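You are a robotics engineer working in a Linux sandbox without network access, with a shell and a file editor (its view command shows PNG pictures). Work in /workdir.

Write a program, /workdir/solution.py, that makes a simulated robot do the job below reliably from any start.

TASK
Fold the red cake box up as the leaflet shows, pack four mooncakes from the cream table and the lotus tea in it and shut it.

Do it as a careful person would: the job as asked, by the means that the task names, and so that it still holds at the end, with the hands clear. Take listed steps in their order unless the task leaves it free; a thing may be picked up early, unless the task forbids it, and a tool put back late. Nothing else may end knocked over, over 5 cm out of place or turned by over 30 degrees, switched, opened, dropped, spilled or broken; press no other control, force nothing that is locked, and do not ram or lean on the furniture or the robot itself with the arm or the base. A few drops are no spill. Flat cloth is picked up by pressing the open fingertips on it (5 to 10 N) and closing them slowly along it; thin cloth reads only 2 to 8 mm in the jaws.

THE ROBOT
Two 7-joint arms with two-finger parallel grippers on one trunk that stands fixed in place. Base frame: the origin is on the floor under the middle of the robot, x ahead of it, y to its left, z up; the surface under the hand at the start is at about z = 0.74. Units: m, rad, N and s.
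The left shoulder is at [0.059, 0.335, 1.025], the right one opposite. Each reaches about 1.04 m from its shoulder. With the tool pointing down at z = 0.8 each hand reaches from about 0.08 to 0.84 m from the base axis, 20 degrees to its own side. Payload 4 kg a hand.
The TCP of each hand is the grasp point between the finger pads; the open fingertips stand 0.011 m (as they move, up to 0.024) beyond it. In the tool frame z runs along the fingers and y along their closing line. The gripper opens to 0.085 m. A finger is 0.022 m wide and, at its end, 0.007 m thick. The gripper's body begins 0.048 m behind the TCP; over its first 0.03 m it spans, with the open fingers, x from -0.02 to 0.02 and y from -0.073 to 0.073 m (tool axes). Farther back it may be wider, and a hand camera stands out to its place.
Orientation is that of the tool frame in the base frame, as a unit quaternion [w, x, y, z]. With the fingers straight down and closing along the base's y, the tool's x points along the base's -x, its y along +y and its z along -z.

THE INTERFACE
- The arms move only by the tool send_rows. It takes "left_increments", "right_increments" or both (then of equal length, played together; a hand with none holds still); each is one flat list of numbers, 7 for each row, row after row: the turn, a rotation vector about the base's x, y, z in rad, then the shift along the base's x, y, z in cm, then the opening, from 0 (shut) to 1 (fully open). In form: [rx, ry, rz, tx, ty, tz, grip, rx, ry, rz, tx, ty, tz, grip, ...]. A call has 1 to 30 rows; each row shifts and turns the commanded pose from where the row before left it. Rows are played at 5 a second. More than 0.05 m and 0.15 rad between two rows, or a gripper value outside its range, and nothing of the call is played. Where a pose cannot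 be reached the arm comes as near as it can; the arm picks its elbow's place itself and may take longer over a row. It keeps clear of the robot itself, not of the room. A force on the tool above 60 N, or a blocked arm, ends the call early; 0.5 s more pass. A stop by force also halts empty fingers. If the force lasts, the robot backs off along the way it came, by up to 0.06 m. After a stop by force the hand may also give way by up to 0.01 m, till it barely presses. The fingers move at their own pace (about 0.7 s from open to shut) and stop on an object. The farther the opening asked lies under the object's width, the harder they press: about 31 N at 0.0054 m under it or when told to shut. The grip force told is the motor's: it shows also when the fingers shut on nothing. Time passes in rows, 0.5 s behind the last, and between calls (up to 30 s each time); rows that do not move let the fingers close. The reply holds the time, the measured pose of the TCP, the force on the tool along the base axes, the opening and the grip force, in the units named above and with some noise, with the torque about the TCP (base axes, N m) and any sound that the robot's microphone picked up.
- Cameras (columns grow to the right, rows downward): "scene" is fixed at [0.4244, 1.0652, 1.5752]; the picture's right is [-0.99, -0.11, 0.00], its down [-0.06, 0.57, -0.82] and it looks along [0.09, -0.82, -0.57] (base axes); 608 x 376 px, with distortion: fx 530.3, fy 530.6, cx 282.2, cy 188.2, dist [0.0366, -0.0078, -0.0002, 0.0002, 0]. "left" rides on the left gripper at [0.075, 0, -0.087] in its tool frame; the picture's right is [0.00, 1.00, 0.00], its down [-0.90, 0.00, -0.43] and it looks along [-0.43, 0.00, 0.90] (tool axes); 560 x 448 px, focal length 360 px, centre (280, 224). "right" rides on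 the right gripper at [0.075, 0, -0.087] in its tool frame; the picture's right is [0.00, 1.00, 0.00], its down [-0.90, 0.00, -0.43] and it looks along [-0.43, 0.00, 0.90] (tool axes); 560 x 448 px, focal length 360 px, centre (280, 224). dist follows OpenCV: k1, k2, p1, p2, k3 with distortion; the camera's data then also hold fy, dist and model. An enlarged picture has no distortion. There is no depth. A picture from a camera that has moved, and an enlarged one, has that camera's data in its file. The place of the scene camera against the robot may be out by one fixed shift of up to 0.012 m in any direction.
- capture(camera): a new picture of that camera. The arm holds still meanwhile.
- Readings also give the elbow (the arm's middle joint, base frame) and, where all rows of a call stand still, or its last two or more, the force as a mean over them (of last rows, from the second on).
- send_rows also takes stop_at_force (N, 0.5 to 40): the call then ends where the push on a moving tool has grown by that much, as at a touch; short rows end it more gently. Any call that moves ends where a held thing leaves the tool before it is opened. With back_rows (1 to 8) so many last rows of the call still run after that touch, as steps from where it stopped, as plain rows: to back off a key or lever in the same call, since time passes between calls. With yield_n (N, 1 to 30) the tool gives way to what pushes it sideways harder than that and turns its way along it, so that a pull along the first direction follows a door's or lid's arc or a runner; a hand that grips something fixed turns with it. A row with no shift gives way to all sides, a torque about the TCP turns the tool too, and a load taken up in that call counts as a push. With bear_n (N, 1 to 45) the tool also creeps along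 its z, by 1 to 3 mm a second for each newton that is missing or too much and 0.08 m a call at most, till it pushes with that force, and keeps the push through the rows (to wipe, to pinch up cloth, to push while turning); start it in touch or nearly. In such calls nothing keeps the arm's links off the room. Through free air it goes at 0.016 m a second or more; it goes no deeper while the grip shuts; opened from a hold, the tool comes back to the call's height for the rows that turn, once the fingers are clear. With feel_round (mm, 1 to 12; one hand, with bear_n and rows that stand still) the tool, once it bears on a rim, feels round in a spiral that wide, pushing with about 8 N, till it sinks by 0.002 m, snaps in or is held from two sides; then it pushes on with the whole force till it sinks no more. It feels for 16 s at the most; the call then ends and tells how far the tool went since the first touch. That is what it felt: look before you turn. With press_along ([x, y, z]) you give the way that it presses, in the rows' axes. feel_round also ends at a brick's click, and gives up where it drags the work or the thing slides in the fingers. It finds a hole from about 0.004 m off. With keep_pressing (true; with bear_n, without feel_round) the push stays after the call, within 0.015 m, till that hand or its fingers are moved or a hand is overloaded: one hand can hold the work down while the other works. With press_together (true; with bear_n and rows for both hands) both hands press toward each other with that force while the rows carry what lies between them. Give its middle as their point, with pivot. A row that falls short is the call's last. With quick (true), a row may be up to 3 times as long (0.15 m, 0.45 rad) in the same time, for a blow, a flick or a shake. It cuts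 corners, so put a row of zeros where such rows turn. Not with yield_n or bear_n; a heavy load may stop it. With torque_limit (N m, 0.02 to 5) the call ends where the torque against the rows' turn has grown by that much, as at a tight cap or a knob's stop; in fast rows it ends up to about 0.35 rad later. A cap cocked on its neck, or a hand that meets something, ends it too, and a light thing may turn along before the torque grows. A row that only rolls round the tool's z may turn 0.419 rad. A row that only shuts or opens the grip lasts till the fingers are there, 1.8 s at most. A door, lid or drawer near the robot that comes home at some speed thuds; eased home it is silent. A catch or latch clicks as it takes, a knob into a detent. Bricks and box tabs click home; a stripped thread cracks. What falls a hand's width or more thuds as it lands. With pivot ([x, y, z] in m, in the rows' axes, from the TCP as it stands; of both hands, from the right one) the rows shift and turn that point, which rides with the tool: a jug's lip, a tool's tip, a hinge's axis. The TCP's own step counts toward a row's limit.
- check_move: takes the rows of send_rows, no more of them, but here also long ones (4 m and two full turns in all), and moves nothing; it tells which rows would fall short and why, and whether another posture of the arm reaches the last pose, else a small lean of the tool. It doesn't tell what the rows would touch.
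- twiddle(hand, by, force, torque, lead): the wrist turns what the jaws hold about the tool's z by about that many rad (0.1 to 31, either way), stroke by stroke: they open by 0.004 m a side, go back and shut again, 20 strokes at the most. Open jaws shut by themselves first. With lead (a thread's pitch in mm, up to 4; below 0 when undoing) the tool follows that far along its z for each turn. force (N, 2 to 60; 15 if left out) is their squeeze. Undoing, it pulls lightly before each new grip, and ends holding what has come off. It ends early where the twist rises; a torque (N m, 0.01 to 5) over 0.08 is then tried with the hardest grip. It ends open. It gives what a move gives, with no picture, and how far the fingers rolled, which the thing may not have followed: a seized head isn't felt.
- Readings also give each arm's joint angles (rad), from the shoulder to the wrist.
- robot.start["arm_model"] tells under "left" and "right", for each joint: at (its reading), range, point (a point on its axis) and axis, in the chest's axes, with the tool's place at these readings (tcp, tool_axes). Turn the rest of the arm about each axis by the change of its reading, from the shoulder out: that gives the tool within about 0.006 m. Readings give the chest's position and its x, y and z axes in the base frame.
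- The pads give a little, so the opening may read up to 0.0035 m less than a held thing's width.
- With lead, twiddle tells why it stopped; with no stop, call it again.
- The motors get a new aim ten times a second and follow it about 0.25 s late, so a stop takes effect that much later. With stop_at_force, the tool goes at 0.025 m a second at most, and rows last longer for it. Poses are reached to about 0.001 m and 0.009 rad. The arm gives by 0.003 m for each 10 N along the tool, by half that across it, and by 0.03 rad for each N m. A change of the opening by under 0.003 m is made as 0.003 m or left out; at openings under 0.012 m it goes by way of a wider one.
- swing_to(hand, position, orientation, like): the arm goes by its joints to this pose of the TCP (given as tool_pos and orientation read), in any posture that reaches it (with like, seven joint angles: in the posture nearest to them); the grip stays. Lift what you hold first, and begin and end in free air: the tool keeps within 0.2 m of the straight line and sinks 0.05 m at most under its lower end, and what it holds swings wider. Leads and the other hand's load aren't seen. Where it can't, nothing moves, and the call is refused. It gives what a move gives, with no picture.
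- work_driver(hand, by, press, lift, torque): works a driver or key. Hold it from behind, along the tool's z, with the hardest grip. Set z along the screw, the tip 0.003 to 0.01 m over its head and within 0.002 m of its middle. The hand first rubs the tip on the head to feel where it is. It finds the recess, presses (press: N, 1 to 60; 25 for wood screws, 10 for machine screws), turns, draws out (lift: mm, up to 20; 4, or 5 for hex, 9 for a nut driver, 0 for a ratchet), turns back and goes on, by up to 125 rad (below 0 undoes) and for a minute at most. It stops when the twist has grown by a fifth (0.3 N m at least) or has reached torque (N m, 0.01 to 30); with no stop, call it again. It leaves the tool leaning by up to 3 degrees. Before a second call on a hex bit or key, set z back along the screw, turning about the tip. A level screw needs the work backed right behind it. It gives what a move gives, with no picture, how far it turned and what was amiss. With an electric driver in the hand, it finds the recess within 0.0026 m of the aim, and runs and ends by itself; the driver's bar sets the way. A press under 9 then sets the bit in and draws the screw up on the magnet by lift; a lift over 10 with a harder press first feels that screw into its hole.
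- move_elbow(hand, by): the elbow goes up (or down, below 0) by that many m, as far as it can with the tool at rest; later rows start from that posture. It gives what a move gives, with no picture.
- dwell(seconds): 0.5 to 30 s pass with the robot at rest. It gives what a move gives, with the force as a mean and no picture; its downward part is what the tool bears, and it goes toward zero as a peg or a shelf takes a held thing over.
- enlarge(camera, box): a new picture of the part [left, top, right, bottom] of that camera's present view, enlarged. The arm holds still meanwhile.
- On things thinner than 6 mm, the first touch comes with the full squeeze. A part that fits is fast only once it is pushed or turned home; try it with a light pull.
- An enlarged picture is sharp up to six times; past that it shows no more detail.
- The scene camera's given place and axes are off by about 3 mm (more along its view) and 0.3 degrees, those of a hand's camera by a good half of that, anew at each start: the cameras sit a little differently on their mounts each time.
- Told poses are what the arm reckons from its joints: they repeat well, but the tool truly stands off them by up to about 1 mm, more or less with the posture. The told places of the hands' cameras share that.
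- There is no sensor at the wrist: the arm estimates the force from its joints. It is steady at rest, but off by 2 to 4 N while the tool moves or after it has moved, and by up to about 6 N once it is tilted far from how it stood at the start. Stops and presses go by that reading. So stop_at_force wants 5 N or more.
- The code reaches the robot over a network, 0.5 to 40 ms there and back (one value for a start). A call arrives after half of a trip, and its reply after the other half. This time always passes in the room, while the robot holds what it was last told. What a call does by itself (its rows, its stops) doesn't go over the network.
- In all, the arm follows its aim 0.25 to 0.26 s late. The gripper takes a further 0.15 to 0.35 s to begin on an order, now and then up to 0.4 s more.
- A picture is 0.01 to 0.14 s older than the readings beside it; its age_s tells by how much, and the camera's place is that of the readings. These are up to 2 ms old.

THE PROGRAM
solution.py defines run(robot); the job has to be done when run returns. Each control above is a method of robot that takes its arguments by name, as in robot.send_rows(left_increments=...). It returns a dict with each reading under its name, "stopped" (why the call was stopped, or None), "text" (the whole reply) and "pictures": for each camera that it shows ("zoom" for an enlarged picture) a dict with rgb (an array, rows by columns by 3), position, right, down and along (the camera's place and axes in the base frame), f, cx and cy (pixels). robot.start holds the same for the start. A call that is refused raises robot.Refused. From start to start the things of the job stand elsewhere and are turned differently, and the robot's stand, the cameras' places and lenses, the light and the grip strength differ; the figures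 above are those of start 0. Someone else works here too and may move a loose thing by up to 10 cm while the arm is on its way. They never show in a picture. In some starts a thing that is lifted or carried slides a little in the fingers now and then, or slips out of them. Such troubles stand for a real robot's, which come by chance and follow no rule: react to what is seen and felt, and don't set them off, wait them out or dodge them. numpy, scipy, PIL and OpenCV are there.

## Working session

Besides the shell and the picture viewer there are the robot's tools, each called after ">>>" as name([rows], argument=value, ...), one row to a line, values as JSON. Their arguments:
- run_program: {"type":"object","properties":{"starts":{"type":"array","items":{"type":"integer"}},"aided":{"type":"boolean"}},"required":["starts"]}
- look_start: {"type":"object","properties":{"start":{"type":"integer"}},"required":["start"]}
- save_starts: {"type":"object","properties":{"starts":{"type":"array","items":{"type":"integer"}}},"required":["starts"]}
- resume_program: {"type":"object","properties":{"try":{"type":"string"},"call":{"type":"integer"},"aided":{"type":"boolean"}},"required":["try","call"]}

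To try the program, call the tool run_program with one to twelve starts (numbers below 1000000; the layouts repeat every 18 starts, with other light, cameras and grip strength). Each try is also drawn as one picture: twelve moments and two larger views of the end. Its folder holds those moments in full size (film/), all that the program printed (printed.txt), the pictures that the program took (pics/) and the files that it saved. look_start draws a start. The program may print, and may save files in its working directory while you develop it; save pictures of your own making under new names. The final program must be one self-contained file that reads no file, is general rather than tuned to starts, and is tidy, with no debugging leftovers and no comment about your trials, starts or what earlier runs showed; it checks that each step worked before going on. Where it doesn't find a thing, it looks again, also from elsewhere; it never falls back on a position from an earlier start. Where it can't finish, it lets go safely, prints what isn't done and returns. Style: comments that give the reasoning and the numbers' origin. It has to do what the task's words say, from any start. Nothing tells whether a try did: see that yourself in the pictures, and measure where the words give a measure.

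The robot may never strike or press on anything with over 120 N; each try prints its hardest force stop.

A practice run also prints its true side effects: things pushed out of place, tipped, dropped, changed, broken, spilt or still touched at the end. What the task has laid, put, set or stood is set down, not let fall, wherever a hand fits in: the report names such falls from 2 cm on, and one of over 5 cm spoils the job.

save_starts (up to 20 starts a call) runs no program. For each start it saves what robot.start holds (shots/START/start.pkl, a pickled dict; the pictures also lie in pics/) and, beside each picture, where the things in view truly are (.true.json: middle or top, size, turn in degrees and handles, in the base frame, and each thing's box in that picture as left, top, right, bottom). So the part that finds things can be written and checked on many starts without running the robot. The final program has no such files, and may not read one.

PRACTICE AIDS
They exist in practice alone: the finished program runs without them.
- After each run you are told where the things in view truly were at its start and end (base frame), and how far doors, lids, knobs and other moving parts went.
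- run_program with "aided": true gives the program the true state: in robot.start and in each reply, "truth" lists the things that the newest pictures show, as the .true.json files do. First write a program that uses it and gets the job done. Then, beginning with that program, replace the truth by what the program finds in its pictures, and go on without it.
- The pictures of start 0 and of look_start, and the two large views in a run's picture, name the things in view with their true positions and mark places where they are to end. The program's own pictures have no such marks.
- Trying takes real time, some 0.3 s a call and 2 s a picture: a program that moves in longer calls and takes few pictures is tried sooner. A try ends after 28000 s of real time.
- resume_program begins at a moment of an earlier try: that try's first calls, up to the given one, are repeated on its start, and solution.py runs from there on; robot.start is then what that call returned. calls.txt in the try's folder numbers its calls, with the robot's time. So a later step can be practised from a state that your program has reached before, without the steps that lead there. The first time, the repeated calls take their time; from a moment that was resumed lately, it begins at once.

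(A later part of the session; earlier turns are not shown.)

```bash
cd /workdir && wc -l src/* && cat src/10_base* src/20_card*
```

```text
   69 src/10_base.py
   66 src/20_card.py
  253 src/30_sight.py
  219 src/40_arms.py
  230 src/50_job.py
  384 src/60_fold.py
  196 src/70_pack.py
  132 src/80_shut.py
 1549 total
"""Fold the red cake box, pack four mooncakes and the lotus tea, and shut it.

Lengths are in mm, angles in degrees, forces in N. Most poses are given in the box's frame: the
origin lies on the table under the middle of the box's floor, +Y points to the front wall, -Y to
the lid and +X to the "far" side wall. The blank is first slid round till these axes are the
robot's, so that each hand always meets each crease in the same way.
"""
import re
from collections import namedtuple

import cv2
import numpy as np
from scipy.spatial.transform import Rotation

TABLE = 740.0                                  # height of the table top, from the task's text
HANDS = ("left", "right")
SIDE = {"left": 1, "right": -1}                # on which side of the robot (+-y) a hand belongs
OTHER = {"left": "right", "right": "left"}
UP = np.array([0.0, 0.0, 1.0])


class Trouble(Exception):
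    """A step did not go as it should; the message says how."""


def vec(*values):
    return np.array(values, float)


def sin(degrees):
    return np.sin(np.radians(degrees))


def cos(degrees):
    return np.cos(np.radians(degrees))


def bearing(v):
    return np.degrees(np.arctan2(v[1], v[0]))


def wrap(degrees):
    return (degrees + 180) % 360 - 180


def turn(axis, degrees):
    return Rotation.from_rotvec(np.radians(degrees) * np.asarray(axis, float)).as_matrix()


def spin(degrees):
    """Rotation about the vertical."""
    c, s = cos(degrees), sin(degrees)
    return np.array([[c, -s, 0], [s, c, 0], [0, 0, 1]])


class Frame:
    """A place on the table and a heading, against the robot's base."""

    def __init__(self, x=0.0, y=0.0, heading=0.0):
        self.place = vec(x, y, heading)
        self.origin, self.heading, self.axes = vec(x, y, TABLE), heading, spin(heading)

    def to_base(self, points):
        return np.asarray(points, float) @ self.axes.T + self.origin

    def from_base(self, points):
        return (np.asarray(points, float) - self.origin) @ self.axes


# ------------------------------------------------------------------------------------------------
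# The card. All its measures are taken from pictures of the flat blank.

CARD = 3.0                    # thickness; each crease turns about the middle of it
HALF_X, HALF_Y = 106.5, 86.5  # from the middle of the floor to its creases
WALL = 48.0                   # crease to crease, front and back wall
WALL_TOP = 6.8                # the strip between the front wall and the inner wall
LID = 163.0

# A panel hangs on its parent by a crease through `hinge` and extends `length` along `out`. Its
# outline is in (along the crease, out from it) and begins and ends on the crease.
Panel = namedtuple("Panel", "parent hinge out length outline")


def panel(parent, hinge, out, outline):
    outline = np.array(outline, float)
    return Panel(parent, vec(*hinge, CARD / 2), vec(*out, 0), outline[:, 1].max(), outline)


def both_ways(half):
    return half + [(-s, d) for s, d in half[::-1]]


def make_panels():
    panels = {
        "front wall": panel("floor", (0, HALF_Y), (0, 1), both_ways([(108, 0), (108, WALL)])),
        "wall top": panel("front wall", (0, HALF_Y + WALL), (0, 1),
                          both_ways([(104, 0), (104, WALL_TOP)])),
        "inner wall": panel("wall top", (0, HALF_Y + WALL + WALL_TOP), (0, 1),
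                            both_ways([(103.5, 0), (101, 45.2)])),
        "back wall": panel("floor", (0, -HALF_Y), (0, -1), both_ways([(108, 0), (108, WALL)])),
        "lid": panel("back wall", (0, -HALF_Y - WALL), (0, -1), both_ways([(102, 0), (102, LID)])),
        "flap": panel("lid", (0, -HALF_Y - WALL - LID), (0, -1), both_ways([(97.5, 0), (86, 40)])),
    }
    wing = [(3.5, 0), (6, 8), (11, 15), (20, 24), (34, 33), (51, 40.5), (141, 40.5), (156, 0)]
    for name, sx in (("far", 1), ("near", -1)):
        panels[name + " side"] = panel("floor", (sx * HALF_X, 0), (sx, 0),
                                       both_ways([(84.5, 0), (84.5, 47)]))
        panels[name + " wing"] = panel("lid", (sx * 102, -HALF_Y - WALL), (sx, 0),
                                       [(sx * s, d) for s, d in wing])
        for end, sy, length in (("front", 1, 59.5), ("back", -1, 54.5)):
            ear = [(2.5, 0), (2.5, length), (35.5, length), (45.5, length - 20), (45.5, 0)]
            panels[f"{name} {end} ear"] = panel(name + " side", (sx * HALF_X, sy * 83), (0, sy),
                                                [(sx * sy * s, d) for s, d in ear])
    return panels


PANELS = make_panels()
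FLOOR = np.array([(HALF_X, HALF_Y), (HALF_X, -HALF_Y), (-HALF_X, -HALF_Y), (-HALF_X, HALF_Y)])


def card_shape(angles):
    """Middle surface and inner normal of each panel, in the box's frame, with the creases folded
    by `angles`."""
    placed = {"floor": (np.eye(3), np.zeros(3))}
    shape = {"floor": (np.c_[FLOOR, np.full(4, CARD / 2)], UP)}
    for name, p in PANELS.items():
        along = np.cross(p.out, UP)
        fold = turn(along, angles.get(name, 0))
        axes, shift = placed[p.parent]
        axes, shift = placed[name] = axes @ fold, shift + axes @ (p.hinge - fold @ p.hinge)
        flat = p.hinge + np.outer(p.outline[:, 0], along) + np.outer(p.outline[:, 1], p.out)
        shape[name] = flat @ axes.T + shift, axes[:, 2]
    return shape
```

```bash
cd /workdir && cat src/30_sight*
```

```text
# ------------------------------------------------------------------------------------------------
# Seeing. There is no depth, so things are found by drawing their known shapes into a picture and
# shifting them till they cover their own colour best.

def ramp(value, low, high):
    return np.clip((value - low) / (high - low), 0, 1)


def climb(score, start, steps, halvings):
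    """Pattern search for the highest score, with steps that are halved as it closes in."""
    best, top = np.array(start, float), score(start)
    for k in range(halvings + 1):
        moves = [sign * row for row in np.diag(steps) / 2 ** k for sign in (1, -1)]
        for _ in range(12):
            before = top
            for move in moves:
                value = score(best + move)
                if value > top:
                    best, top = best + move, value
            if top == before:
                break
    return best, top


# What the shut gripper hides from its own camera, in focal lengths from the picture's centre.
OWN_HAND = np.array(both_ways([(0.065, 0.065), (0.125, 0.11), (0.145, 0.295), (0.33, 0.295),
                               (1.2, 0.88), (1.2, 1.2)]))


class View:
    """One picture of a hand's camera. `white` is the table's colour in that camera."""

    def __init__(self, picture, white=None, jaws_shut=True):
        self.axes = np.array([picture["right"], picture["down"], picture["along"]], float)
        self.eye = np.array(picture["position"]) * 1000
        self.f, self.centre = picture["f"], vec(picture["cx"], picture["cy"]) - 0.5
        rgb = cv2.GaussianBlur(picture["rgb"].astype(np.float32), (0, 0), 0.7)
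        if white is None:
            green = rgb[..., 1]
            white = np.median(rgb[green >= np.percentile(green, 60)], axis=0)
        self.white = white
        r, g, b = np.moveaxis(rgb * (white.mean() / white).astype(np.float32), -1, 0)
        self.grey = g
        # Colour ratios do not depend on the light's strength. Against a grey table the card has
        # red 0.5 and yellow 0, a cake red 0.25 and yellow 0.3, and the tea red -0.35.
        red, yellow = (r - g) / (r + g + 10), (g - b) / (g + b + 10)
        self.card = ramp(red, 0.12, 0.32) * (1 - ramp(yellow, 0.06, 0.16))
        self.colour = {"cake": ramp(red, 0.03, 0.11) * ramp(yellow, 0.08, 0.18),
                       "tea": ramp(-red, 0.07, 0.2)}
        # Glare and shade leave only a tinge, too faint to find a thing by but good to outline it.
        self.tinge = {"cake": ramp(red, 0.03, 0.07) * (1 - self.card * ramp(red, 0.28, 0.36)),
                      "tea": ramp(-red, 0.055, 0.09)}
        # The grippers are nearly black and may hide anything, so such pixels count neither way.
        self.clear = np.float32(ramp(np.maximum(r, g), 0.18 * white.mean(), 0.3 * white.mean()))
        if jaws_shut:
            for image in (self.clear, self.card):
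                cv2.fillPoly(image, [np.int32(self.centre + self.f * OWN_HAND)], 0)

    def pixels(self, points):
        p = (points - self.eye) @ self.axes.T
        return self.centre + self.f * p[..., :2] / np.maximum(p[..., 2:], 20)

    def ground(self, pixel, height):
        """The point at this height over the table that is seen at the pixel."""
        ray = np.r_[(np.asarray(pixel) - self.centre) / self.f, 1] @ self.axes
        return self.eye + ray * (TABLE + height - self.eye[2]) / min(ray[2], -0.05)

    def evidence(self, share):
        return (share - (1 - share) * self.clear).astype(np.float32)

    def paint(self, canvas, points, value):
        corners = np.round(self.pixels(points) * 16).astype(np.int32)
        cv2.fillPoly(canvas, [corners], value, cv2.LINE_8, 4)

    def draw_card(self, shape, frame):
        """Where the card should look red: the faces turned to the camera, less the cut edges that
        point up, which are brown. These edges show an ear against the red floor behind it."""
        canvas = np.zeros(self.grey.shape, np.uint8)
        edges = []
        for name, (points, normal) in shape.items():
            points, normal = frame.to_base(points), frame.axes @ normal
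            skin = normal * CARD / 2 * np.sign(normal @ (self.eye - points[0]))
            self.paint(canvas, points + skin, 1)
            if abs(normal[2]) < 0.8 and name.endswith(("side", "ear", "wing", "flap", "inner wall")):
                middle = points[:, 2].mean()
                    if min(a[2], b[2]) > middle and abs(a[2] - b[2]) < np.linalg.norm(a - b) / 2:
                        edges.append(np.array([a + skin, b + skin, b - skin, a - skin]))
        for edge in edges:
            self.paint(canvas, edge, 0)
        return canvas


def covered(evidence, canvas):
    return cv2.mean(evidence, canvas)[0] * cv2.countNonZero(canvas)


class CardFit:
    """Fits the card's place and the angles of its creases to some views."""

    def __init__(self, views):
        self.views = views
        self.evidence = [cv2.GaussianBlur(v.evidence(v.card), (0, 0), 0.8) for v in views]

    def score(self, shape, frame):
        return sum(covered(e, v.draw_card(shape, frame)) for v, e in zip(self.views, self.evidence))

    def place(self, frame, angles, step=16):
        shape = card_shape(angles)
        # One degree moves the card's outline by about 3 mm.
        best, _ = climb(lambda p: self.score(shape, Frame(*p)), frame.place,
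                        [step, step, step / 3], int(np.log2(step / 0.25)))
        return Frame(*best)

    def disagreement(self, frame, angles):
        """By how much each view sees the card beside the mean of them all."""
        shape = card_shape(angles)
        shifts = [climb(lambda d: covered(e, v.draw_card(shape, Frame(*frame.place + np.r_[d, 0]))),
                        (0, 0), (2, 2), 3)[0] for v, e in zip(self.views, self.evidence)]
        mean = np.mean(shifts, axis=0)
        return np.clip(shifts - mean, -5, 5)

    def search(self):
        """The flat blank, wherever it lies: its area's middle is 68 mm from the floor's."""
        view = max(self.views, key=lambda v: v.card.sum())
        count, _, stats, middles = cv2.connectedComponentsWithStats(np.uint8(view.card > 0.5))
        if count < 2:
            return Frame()
        middle = view.ground(middles[1 + np.argmax(stats[1:, cv2.CC_STAT_AREA])], CARD)
        shape = card_shape({})
        guesses = [vec(*(middle + spin(a) @ vec(0, 68, 0))[:2], a) for a in range(-180, 180, 20)]
        fits = [climb(lambda p: self.score(shape, Frame(*p)), g, [40, 40, 10], 1) for g in guesses]
        return self.place(Frame(*max(fits, key=lambda fit: fit[1])[0]), {})

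    def angle(self, frame, angles, name, low, high):
        def score(angle):
            return self.score(card_shape({**angles, name: angle}), frame)
        rough = max(np.arange(low, high + 1, 3), key=score)
        return float(max(rough + np.arange(-2, 2.1, 0.5), key=score))

    def quality(self, frame, angles):
        """The share of the drawn card that is red indeed, where no gripper hides it."""
        shape = card_shape(angles)
        red = told = 0
        for view in self.views:
            canvas = view.draw_card(shape, frame)
            card = np.maximum(view.card, np.maximum(*view.colour.values()))
            red += covered(card, canvas)
            told += covered(np.maximum(card, view.clear), canvas)
        return red / max(told, 5000)


def table_edge(views):
    """x of the table's front edge, or None. It runs across the robot's front, and is the farthest
    sharp line that crosses the whole of a view."""
    xs, ys = np.arange(220.0, 520.0), np.arange(-600.0, 600.0, 4)
    grid = np.stack([*np.meshgrid(xs, ys, indexing="ij"), np.full((len(xs), len(ys)), TABLE)], -1)
    steps = []
    for view in views:
        uv = view.pixels(grid).astype(np.float32)
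        free = view.clear * (1 - cv2.dilate(view.card, np.ones((9, 9))))
        grey, free = (cv2.remap(np.float32(image), uv[..., 0], uv[..., 1], cv2.INTER_LINEAR)
                      for image in (np.log(view.grey + 5), free))
        step = grey[3:] - grey[:-3]
        steps.append(np.ma.array(step, mask=np.minimum(free[3:], free[:-3]) < 0.95))
    step = np.ma.concatenate(steps, axis=1)
    strength = np.abs(np.ma.median(step, axis=1).filled(0)) * (step.count(axis=1) > 60)
    lines = np.flatnonzero(strength > 0.025)      # grain and soft shadows stay under 0.01
    if len(lines) == 0:
        return None
    first = max(lines[-1] - 4, 0)
    return xs[first + np.argmax(strength[first:lines[-1] + 1])] + 1.5


# What is packed, as measured in pictures: cakes 52 across and 27 high, the tea 50 x 40 x 28. Each
# way that a thing can lie is (length, width, height); the first is the usual one.
POSTURES = {"cake": [(52, 52, 27), (52, 27, 52)], "tea": [(50, 40, 28), (50, 28, 40), (40, 28, 50)]}
Item = namedtuple("Item", "kind at heading size match whole")


def corners(kind, size):
    if kind == "tea":
        unit = [(x, y, z) for x in (-1, 1) for y in (-1, 1) for z in (-1, 1)]
    else:
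        ring = [(cos(a), sin(a)) for a in range(0, 360, 20)]
        flat = size == POSTURES["cake"][0]
        unit = [(c, s, k) if flat else (c, k, s) for c, s in ring for k in (-1, 1)]
    return (np.array(unit) + UP) * size / 2


def fit_item(view, kind, blob, floor):
    """The place, heading and posture in which the thing's outline fits the blob best."""
    evidence = cv2.GaussianBlur(view.evidence(np.maximum(blob, 0.8 * view.tinge[kind])), (0, 0), 1)
    middle = np.argwhere(blob > 0.5).mean(axis=0)[::-1]

    def outline(points, place):
        canvas = np.zeros(blob.shape, np.uint8)
        uv = view.pixels(Frame(*place).to_base(points + UP * floor))
        cv2.fillConvexPoly(canvas, cv2.convexHull(np.int32(np.round(uv * 16))), 1, cv2.LINE_8, 4)
        return canvas

    # Of a thing that the picture's border or the gripper cuts off, the posture can't be told.
    rim = cv2.dilate(blob, np.ones((7, 7))) - blob
    whole = blob[2:-2, 2:-2].sum() == blob.sum() and (rim * view.clear).sum() > 0.9 * rim.sum()
    fits = []
    for size in POSTURES[kind] if whole else POSTURES[kind][:1]:
        points, at = corners(kind, size), view.ground(middle, floor + size[2] / 2)[:2]

        def score(place):
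            return covered(evidence, outline(points, place))
        start = max((vec(*at, a) for a in range(0, 180, 15)), key=score)
        place, top = climb(score, start, [4, 4, 8], 3)
        # An odd posture has to fit clearly better than the usual one.
        fits.append((top / blob.sum() - 0.08 * (size != POSTURES[kind][0]), place, size))
    match, place, size = max(fits, key=lambda fit: fit[0])
    return Item(kind, place[:2], place[2], size, match, whole)


def blobs(view, kind):
    """The patches of a thing's colour that are as large as it, each with where it is."""
    # Opening removes the card's thin brown edges; the hull fills print, pattern and glare.
    mask = cv2.morphologyEx(np.uint8(view.colour[kind] > 0.5), cv2.MORPH_CLOSE, np.ones((3, 3)))
    mask = cv2.morphologyEx(mask, cv2.MORPH_OPEN, np.ones((4, 4)))
    for contour in cv2.findContours(mask, cv2.RETR_EXTERNAL, cv2.CHAIN_APPROX_NONE)[0]:
        at = view.ground(contour[:, 0].mean(axis=0), 14)
        scale = view.f / np.linalg.norm(at - view.eye)                 # px per mm
        # Beyond the hands' reach stand other tables, whose things are not ours.
        if not (250 < at[0] < 1020 and abs(at[1]) < 650):
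            continue
        parts = [contour[:, 0]]
        # From above either thing covers about 2100 mm2. Cakes that touch make one larger patch,
        # whose rim is shared out among the points that lie deepest in it.
        if kind == "cake" and 3600 < cv2.contourArea(cv2.convexHull(contour)) / scale ** 2 < 16000:
            depth = cv2.distanceTransform(cv2.drawContours(0 * mask, [contour], 0, 1, -1),
                                          cv2.DIST_L2, 5)
            middles = []
            while depth.max() > 17 * scale:
                middles.append(cv2.minMaxLoc(depth)[3])
                cv2.circle(depth, middles[-1], int(44 * scale), 0, -1)
            if len(middles) > 1:
                nearest = np.linalg.norm(contour - middles, axis=2).argmin(axis=1)
                parts = [parts[0][nearest == k] for k in set(nearest)]
        for hull in map(cv2.convexHull, parts):
            if 900 < cv2.contourArea(hull) / scale ** 2 < 4200:
                yield (cv2.fillConvexPoly(np.zeros(mask.shape, np.float32), hull, 1),
                       view.ground(hull[:, 0].mean(axis=0), 14))


def find_items(view, floor_at=lambda point: 0):
    """Cakes and tea in a view. `floor_at` tells how high over the table a thing there stands."""
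    items = [fit_item(view, kind, blob, floor_at(at))
             for kind in POSTURES for blob, at in blobs(view, kind)]
    return [item for item in items if item.match > 0.4]
```

```bash
cd /workdir && cat src/40_arms* src/50_job*
```

```text
# ------------------------------------------------------------------------------------------------
# Moving. A pose is (x, y, z, yaw, lean x, lean y, gap): the point between the fingertips, the turn
# about the vertical, how far and which way the wrist leans out from over the tips, and the jaws'
# opening. With yaw 0 the jaws close along y and the camera is on the robot's side of the hand.

SHOULDER = {"left": vec(59, 335, 1025), "right": vec(59, -335, 1025)}
WRIST = 309.0           # behind the TCP, and
ARM = 724.0             # the most from shoulder to wrist, less a reserve: both from arm_model
OPEN = 85.0
FINGER = 11.0           # half the fingers' width, where they end square
ROUND = 3.5             # across their thickness they end round, with this radius


def tool(yaw, lean=(0, 0)):
    return turn((-lean[1], lean[0], 0), 1) @ spin(yaw) @ np.diag([-1.0, 1.0, -1.0])


def pose(at, yaw, lean=(0, 0), gap=0.0, by=(0, 0, 0)):
    """The pose that puts the point `by` (tool axes, from between the tips) at `at`."""
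    return np.r_[np.asarray(at, float) - tool(yaw, lean) @ by, yaw, lean, gap]


def moved(p, x=0, y=0, z=0, gap=None):
    return np.r_[p[:3] + (x, y, z), p[3:6], p[6] if gap is None else gap]


def finger_length(gap):
    """The fingers swing on links, so the tips stand 11 (open) to 24 (shut) beyond the TCP."""
    return np.sqrt(57.5 ** 2 - (gap / 2 - 5.5) ** 2) - 33


def tcp(p):
    axes = tool(p[3], p[4:6])
    return p[:3] - axes[:, 2] * finger_length(p[6]), axes


def within_reach(hand, p):
    """The base-frame pose, with a yaw that the last joint allows, and leant toward the shoulder as
    far as the arm needs to get there."""
    p = p.copy()
    p[3] = SIDE[hand] * np.clip(SIDE[hand] * p[3], -20, 283)
    for _ in range(4):
        point, axes = tcp(p)
        arm = point - WRIST * axes[:, 2] - SHOULDER[hand]
        excess = np.linalg.norm(arm) - ARM
        if excess > 0:
            p[4:6] -= arm[:2] / np.linalg.norm(arm[:2]) * np.degrees(excess / WRIST)
    return p


class Arms:
    """Moves the hands through poses given in `frame`, and tells their readings in it."""

    def __init__(self, robot):
        self.robot, self.state, self.frame = robot, robot.start, Frame()
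        self.clicks = 0
        self.aim = {}                              # the commanded poses, in the base frame
        for hand in HANDS:
            self.take_aim(hand, 135 * SIDE[hand], np.clip(self.gap(hand), 0, OPEN))

    def call(self, control, **arguments):
        try:
            self.state = getattr(self.robot, control)(**arguments)
        except self.robot.Refused as refusal:
            raise Trouble(f"{control} was refused: {refusal}") from refusal
        self.clicks += sum(line.count("click") for line in self.state["text"].splitlines()
                           if line.startswith("heard"))

    def wait(self, seconds):
        self.call("dwell", seconds=seconds)

    def gap(self, hand):
        return self.state[hand + "_finger_gap"] * 1000

    def squeeze(self, hand):
        return self.state[hand + "_finger_force"]

    def holds(self, hand):
        """Empty jaws read 0.1 N unless they are shut on each other."""
        return self.squeeze(hand) > 1.5 and self.gap(hand) > 1.5

    def force(self, hand):
        return np.array(self.state[hand + "_force"]) @ self.frame.axes

    def measured(self, hand, gap):
        w, x, y, z = self.state[hand + "_orientation"]
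        axes = Rotation.from_quat([x, y, z, w]).as_matrix()
        point = np.array(self.state[hand + "_tool_pos"]) * 1000
        return point + axes[:, 2] * finger_length(gap), axes

    def tip(self, hand, by=(0, 0, 0)):
        """Where a point of the fingers is. The arm is springy, so under load this is not the aim."""
        point, axes = self.measured(hand, self.gap(hand))
        return self.frame.from_base(point + axes @ by)

    def take_aim(self, hand, yaw_near, gap):
        """Makes the measured pose the commanded one, as the robot does after a stop."""
        point, axes = self.measured(hand, gap)
        back = -axes[:, 2]
        lean = back[:2] / np.sinc(np.arccos(min(back[2], 1)) / np.pi) * 180 / np.pi
        yaw = bearing(turn((lean[1], -lean[0], 0), 1) @ -axes[:, 0])
        self.aim[hand] = np.r_[point, yaw_near + wrap(yaw - yaw_near), lean, gap]

    def to_base(self, p):
        f = self.frame
        return np.r_[f.to_base(p[:3]), p[3] + f.heading, f.axes[:2, :2] @ p[4:6], p[6]]

    def now(self, hand):
        f, p = self.frame, self.aim[hand]
        return np.r_[f.from_base(p[:3]), p[3] - f.heading, p[4:6] @ f.axes[:2, :2], p[6]]

    def eased(self, hand):
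        """The pose just above where the hand truly is. A pressing hand aims deep and to one side,
        and lifted from there it would drag the card along."""
        p = self.now(hand)
        return np.r_[self.frame.from_base(self.measured(hand, p[6])[0]) + 2 * UP, p[3:]]

    def rows(self, paths, step, degrees):
        """The hands' paths cut into rows of at most so many mm and degrees, played together."""
        count = max(len(path) for path in paths.values())
        paths = {hand: np.array([self.aim[hand]] + path + path[-1:] * (count - len(path)))
                 for hand, path in paths.items()}
        rows = {hand: [] for hand in paths}
        for k in range(count):
            legs = [path[k + 1] - path[k] for path in paths.values()]
            cuts = max(max(np.linalg.norm(leg[:3]) / step,
                           (abs(leg[3]) + np.hypot(*leg[4:6])) / degrees) for leg in legs)
            cuts = max(int(np.ceil(cuts - 1e-6)), 1)
            for (hand, path), leg in zip(paths.items(), legs):
                rows[hand] += [within_reach(hand, path[k] + leg * (j + 1) / cuts)
                               for j in range(cuts)]
        return rows

    def increments(self, hand, rows):
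        numbers = []
        for p in rows:
            (start, start_axes), (end, end_axes) = tcp(self.aim[hand]), tcp(p)
            numbers += [*Rotation.from_matrix(end_axes @ start_axes.T).as_rotvec(),
                        *(end - start) / 10, np.clip(p[6] / OPEN, 0, 1)]
            self.aim[hand] = p
        return [float(n) for n in numbers]

    def go(self, paths, step=35, degrees=7.5, carrying=False, **options):
        """Takes the hands through their lists of poses. Raises Trouble where the robot stops."""
        rows = self.rows({hand: [within_reach(hand, self.to_base(p)) for p in path]
                          for hand, path in paths.items()}, step, degrees)
        for _ in range(12):
            left_over = len(next(iter(rows.values())))
            if left_over == 0:
                return
            count = int(np.ceil(left_over / np.ceil(left_over / 30)))
            self.call("send_rows", **options,
                      **{hand + "_increments": self.increments(hand, path[:count])
                         for hand, path in rows.items()})
            why = self.state["stopped"]
            if not why and "out of reach" not in self.state["text"]:
                rows = {hand: path[count:] for hand, path in rows.items()}
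                continue
            row = re.search(r"row (\d+)", why or self.state["text"])
            row = min(int(row[1]), count) - 1 if row else count - 1
            rest = {hand: rows[hand][row:] if hand in rows else [self.aim[hand]] for hand in HANDS}
            for hand in HANDS if why else rows:
                self.take_aim(hand, rest[hand][0][3], rest[hand][0][6])
            if "held thing left" not in (why or "") or carrying and not all(map(self.holds, paths)):
                raise Trouble(why or "a pose was out of reach")
            # Card that slides off a finger counts as a lost load. That stop takes the pressure
            # off both hands, so both go on to their aims.
            rows = self.rows(rest, step, degrees)
        raise Trouble("the move was stopped again and again")

    def move(self, hand, *path, **options):
        self.go({hand: list(path)}, **options)

    def travel(self, goals):
        """Through free air, in long rows, to one pose for each hand."""
        self.go({hand: [p] for hand, p in goals.items()}, step=50, degrees=20, quick=True)
        # Increments add up, so an error that a stop left behind would stay. Here it is taken out.
        off = [hand for hand, p in goals.items() if np.linalg.norm(self.tip(hand) - p[:3]) > 2.5]
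        if off:
            print('   off', [(h, self.tip(h) - goals[h][:3]) for h in off])
            for hand in off:
                self.take_aim(hand, self.aim[hand][3], goals[hand][6])
            self.go({hand: [goals[hand]] for hand in off})

    def change_posture(self, hand, p, joints):
        """Swings the arm to the pose, in the posture nearest to these joint angles."""
        p = self.to_base(p)
        point, axes = tcp(p)
        self.call("swing_to", hand=hand, position=(point / 1000).tolist(),
                  orientation=np.roll(Rotation.from_matrix(axes).as_quat(), 1).tolist(),
                  like=np.radians(np.clip(joints, -170, 170)).tolist())
        self.take_aim(hand, p[3], self.aim[hand][6])

    def lower(self, hand, p):
        """Down to a pose that should be in free air; meeting something on the way is Trouble."""
        self.move(hand, p, stop_at_force=10)

    def press(self, hand, p, newtons):
        """From above the pose `p`, where the fingers touch, presses straight down."""
        self.lower(hand, moved(p, z=6))
        free = self.force(hand)
        aim = moved(p, z=-0.45 * newtons)
        self.move(hand, p, aim, step=5)
        # The arm gives about 0.65 mm per N, and pushes sideways as it does; both are corrected.
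        for _ in range(4):
            missing = UP * newtons - (self.force(hand) - free)
            if np.abs(missing).max() < 3.5:
                break
            aim = moved(aim, *np.clip(-missing * (0.4, 0.4, 0.65), -12, 12))
            aim[2] = max(aim[2], p[2] - 32)        # some 40 off its aim, an arm counts as blocked
            self.move(hand, aim, step=6)


def fingertip(at, yaw, lean=(0, 0)):
    """The pose with the shut fingers' lowest point at `at`."""
    slope = tool(yaw, lean)[2, 0]
    return pose(at, yaw, lean, by=(-FINGER * np.sign(slope) * (abs(slope) > 0.1), 0, 0))


# ------------------------------------------------------------------------------------------------
# Keeping track of the box.

# Either arm's joints with the hand over the table and the elbow up and out; the arms are mirrored.
EASY_JOINTS = (-17, 31, -47, 83, 23, 76, 148)
# Between steps each hand waits over its half of the card, its camera outward. From there it sees
# 330 of the card's length past its fingers and 650 across, so together they see all of it.
WATCH = {"left": pose((0, 95, 295), 270), "right": pose((0, -255, 295), -270)}
# From where the hands look the table over, 370 above it: x, y to the hand's own side, and lean.
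LOOKOUTS = [(420, 240, 0), (620, 240, -20), (340, 400, 0), (540, 420, -15)]


class Job:
    """The robot, and what is known of the box: its frame and the angles of its creases."""

    def __init__(self, robot):
        self.robot, self.arms = robot, Arms(robot)
        self.white = dict.fromkeys(HANDS)
        self.angles = dict.fromkeys(PANELS, 0.0)
        self.camera_error = np.zeros((2, 2))       # of each hand where it watches
        self.edge, self.patience = None, 5
        self.items = []                  # cakes and tea as last seen
        self.pinned = None               # the hand that holds the card down, its pose and its tip

    def view(self, hand):
        picture = self.robot.capture(camera=hand)["pictures"][hand]
        view = View(picture, self.white[hand], self.arms.gap(hand) < 5)
        self.white[hand] = view.white
        return view

    def local(self, at):
        """A place on the table, from the base frame to the box's."""
        return self.arms.frame.from_base([*at[:2], TABLE])[:2]

    def floor_at(self, at):
        return CARD * np.all(np.abs(self.local(at)) < (HALF_X, HALF_Y))

    def note_items(self, view, within=(-np.inf, np.inf)):
        """Finds the cakes and tea between these Y, and keeps them in mind instead of older
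        sightings; a glimpse of a part does not replace one."""
        seen = [item for item in find_items(view, self.floor_at)
                if within[0] < self.local(item.at)[1] < within[1]]
        for new in seen:
            others = [old for old in self.items if np.linalg.norm(old.at - new.at) > 35]
            if new.whole or len(others) == len(self.items):
                self.items = others + [new]
        return seen

    def stand_back(self):
        """Both hands go straight up, clear of the walls, and on to where they watch."""
        arms = self.arms
        for hand in HANDS:
            if arms.holds(hand):                   # a step broke off in a grip on the card
                arms.move(hand, *[moved(arms.now(hand), gap=min(arms.gap(hand) + 20, OPEN))] * 4)
        self.pinned = None
        paths = {hand: [arms.eased(hand)] for hand in HANDS}
        if min(path[0][2] for path in paths.values()) < 70:
            arms.go({hand: [p, moved(p, z=max(75 - p[2], 0))] for hand, (p,) in paths.items()})
        arms.travel(WATCH)
        for hand in HANDS:
            # A wrist that has passed through its straight position is bent the other way now, and
            # would meet its joints' ends in the next step.
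            joints = np.degrees(arms.state[hand + "_joint angles"])
            if joints[5] < 0:
                print('   FLIPPED', hand, joints)
                joints[4:] = wrap(joints[4] + 180), -joints[5], wrap(joints[6] + 180)
                arms.change_posture(hand, WATCH[hand], joints)

    def look(self, unknown):
        """Finds the box again, and the angles of the creases in `unknown` within their ranges."""
        def fit_angles():
            for name, (low, high) in unknown.items():
                self.angles[name] = fit.angle(frame, self.angles, name, low, high)

        def move_cameras(errors):
            for view, error in zip(self.views, errors):
                view.eye[:2] -= error

        for _ in range(2):
            self.stand_back()
            self.views = [self.view(hand) for hand in HANDS]
            fit, frame = CardFit(self.views), self.arms.frame
            move_cameras(self.camera_error @ frame.axes[:2, :2].T)
            for step in (16, 2, 1):
                fit_angles()
                frame = fit.place(frame, self.angles, step)
                # Each camera sits 2 mm or so off its told place, which would read as 2 degrees on
                # a wall. While the card lies flat, it shows by how much they differ.
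                if not unknown and not any(self.angles.values()):
                    errors = fit.disagreement(frame, self.angles)
                    move_cameras(errors)
                    self.camera_error += errors @ self.arms.frame.axes[:2, :2]
            fit_angles()
            shift, self.arms.frame = frame.place - self.arms.frame.place, frame
            # Far from where it was expected, the box was seen only in part.
            if np.hypot(*shift[:2]) < 40 and abs(shift[2]) < 10:
                break
        if self.angles["lid"] < 10:
            # The box's floor is in full view, so what is not seen on it now is not there. Beyond
            # the back wall's crease, walls and lid may hide things from either hand.
            self.items = [item for item in self.items if not self.floor_at(item.at)]
            self.note_items(self.views[0], (-HALF_Y, np.inf))
            self.note_items(self.views[1], (-np.inf, -HALF_Y))

    def attempt(self, step, *arguments):
        """A step that goes wrong only says so: the look after it tells what is left to do."""
        try:
            step(self, *arguments)
            return True
        except Trouble as trouble:
            print(f"Trouble in {step.__name__}: {trouble}")
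            return False

    def begin(self, hand, ready, pin, newtons):
        """Brings a hand to the pose `ready`, and the other to hold the card down at `pin`. The card
        slides on the table under 0.4 of the force that it is held with."""
        arms, other = self.arms, OTHER[hand]
        arms.travel({hand: ready, other: moved(pin, z=30)})
        self.pinned = other, arms.frame.to_base(pin[:3])
        arms.press(other, pin, newtons)
        self.pinned = other, arms.frame.to_base(arms.tip(other))

    def follow_pin(self):
        """The pinning finger goes along with the card, and so tells how far that has slid."""
        hand, before = self.pinned
        now = self.arms.frame.to_base(self.arms.tip(hand))
        self.arms.frame = Frame(*self.arms.frame.place + np.r_[(now - before)[:2], 0])
        self.pinned = hand, now


def find_blank(job):
    """Looks the table over from high up: for its edge, the blank, and what lies about."""
    arms = job.arms
    for hand in HANDS:
        if np.abs(np.degrees(arms.state[hand + "_joint angles"]) - EASY_JOINTS)[:6].max() > 60:
            print('   POSTURE', hand)
            arms.change_posture(hand, pose((450, 250 * SIDE[hand], 345), 0, gap=OPEN), EASY_JOINTS)
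    views = []
    for x, y, lean in LOOKOUTS:
        arms.go({hand: [pose((x, y * SIDE[hand], 370), 0, (lean, 0))] for hand in HANDS})
        views += [job.view(hand) for hand in HANDS]
        if len(views) < 4:
            continue
        job.edge = table_edge(views[:2]) or table_edge(views[2:])
        for pair in zip(views[::2], views[1::2]):
            fit = CardFit(pair)
            arms.frame = fit.search()
            print('   blank', arms.frame.place, fit.quality(arms.frame, {}))
            # Where the blank is found, over nine tenths of its drawing are red.
            if job.edge and fit.quality(arms.frame, {}) > 0.8:
                for view in views:
                    job.note_items(view)
                return
    raise Trouble("the blank or the table's edge was not found")


def work_area():
    """Outline of the blank with the places where a finger comes down beside it, as points."""
    outlines = [points[:, :2] for points, _ in card_shape({}).values()]
    edges = [np.linspace(a, b, 6) for o in outlines for a, b in zip(o, np.roll(o, 1, axis=0))]
    landings = [(sx * x, y) for sx in (1, -1) for x, y in ((190, 15), (178, -225))]
    return np.vstack(edges), np.array(landings + [(0, 222), (0, -373)])


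def better_place(job):
    """Where the blank is best worked on, or None if it lies well enough: square to the robot, as
    near as the table's edge leaves room for a finger, and clear of the cakes there and on the way."""
    outline, landings = work_area()
    things = np.array([[*item.at, TABLE] for item in job.items]).reshape(-1, 3)
    start = job.arms.frame.place

    def room(points, place):
        local = Frame(*place).from_base(things)[:, None, :2]
        return np.linalg.norm(local - points, axis=2).min(initial=100) - 30

    def merit(place):
        way = min(room(outline, start + (place - start) * k / 4) for k in (1, 2, 3, 4))
        # The far side is in easy reach of both hands with the floor's middle near y = 40.
        return (min(way, 12) + 2 * min(room(landings, place), 12)
                - 0.2 * (place[0] - job.edge) - 0.05 * abs(place[1] - 40))

    best = max((vec(job.edge + x, y, 0) for x in (180, 190, 200) for y in range(-60, 171, 10)),
               key=merit)
    if (170 < start[0] - job.edge < 215 and abs(start[2]) < 5
            and merit(start) > merit(best) - job.patience):
        return None
    return Frame(*best)


def slide(job, goal):
    """Slides the card with a finger near each of its ends. They grip only a little better than the
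    table does (0.6 against 0.4), so to turn it they need all the lever that there is."""
    arms, start = job.arms, job.arms.frame
    ends = {"left": 163 if job.angles["front wall"] < 8 else 35,
            "right": -316 if job.angles["flap"] < 8 else -265}
    spots = {hand: fingertip((0, y, CARD), 270 * SIDE[hand], (0, 8 * SIDE[hand]))
             for hand, y in ends.items()}
    arms.travel({hand: moved(p, z=30) for hand, p in spots.items()})
    for hand in HANDS:
        arms.press(hand, spots[hand], 14)
    held = {hand: arms.now(hand) for hand in HANDS}
    for share in (1 / 3, 2 / 3, 1):
        arms.frame = Frame(*start.place + (goal.place - start.place) * share)
        aims = {}
        for hand, p in held.items():
            # The arm's give leaves the card some 6 behind the aim.
            way = p[:3] - goal.from_base(start.to_base(p[:3]))
            aims[hand] = [moved(p, *way * 6 / max(np.linalg.norm(way), 6))]
        arms.go(aims, step=14)
    say(job, 'slid')


def put_in_place(job):
    """Slides the box to where it is worked on, if it has left that place or a cake has come near."""
    for _ in range(5):
        goal = better_place(job)
        if goal is None:
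            break
        print('   goal', goal.place)
        job.attempt(slide, goal)
        job.look({})


def lay_out(job):
    find_blank(job)
    job.look({})
    put_in_place(job)
    job.patience = 15
```

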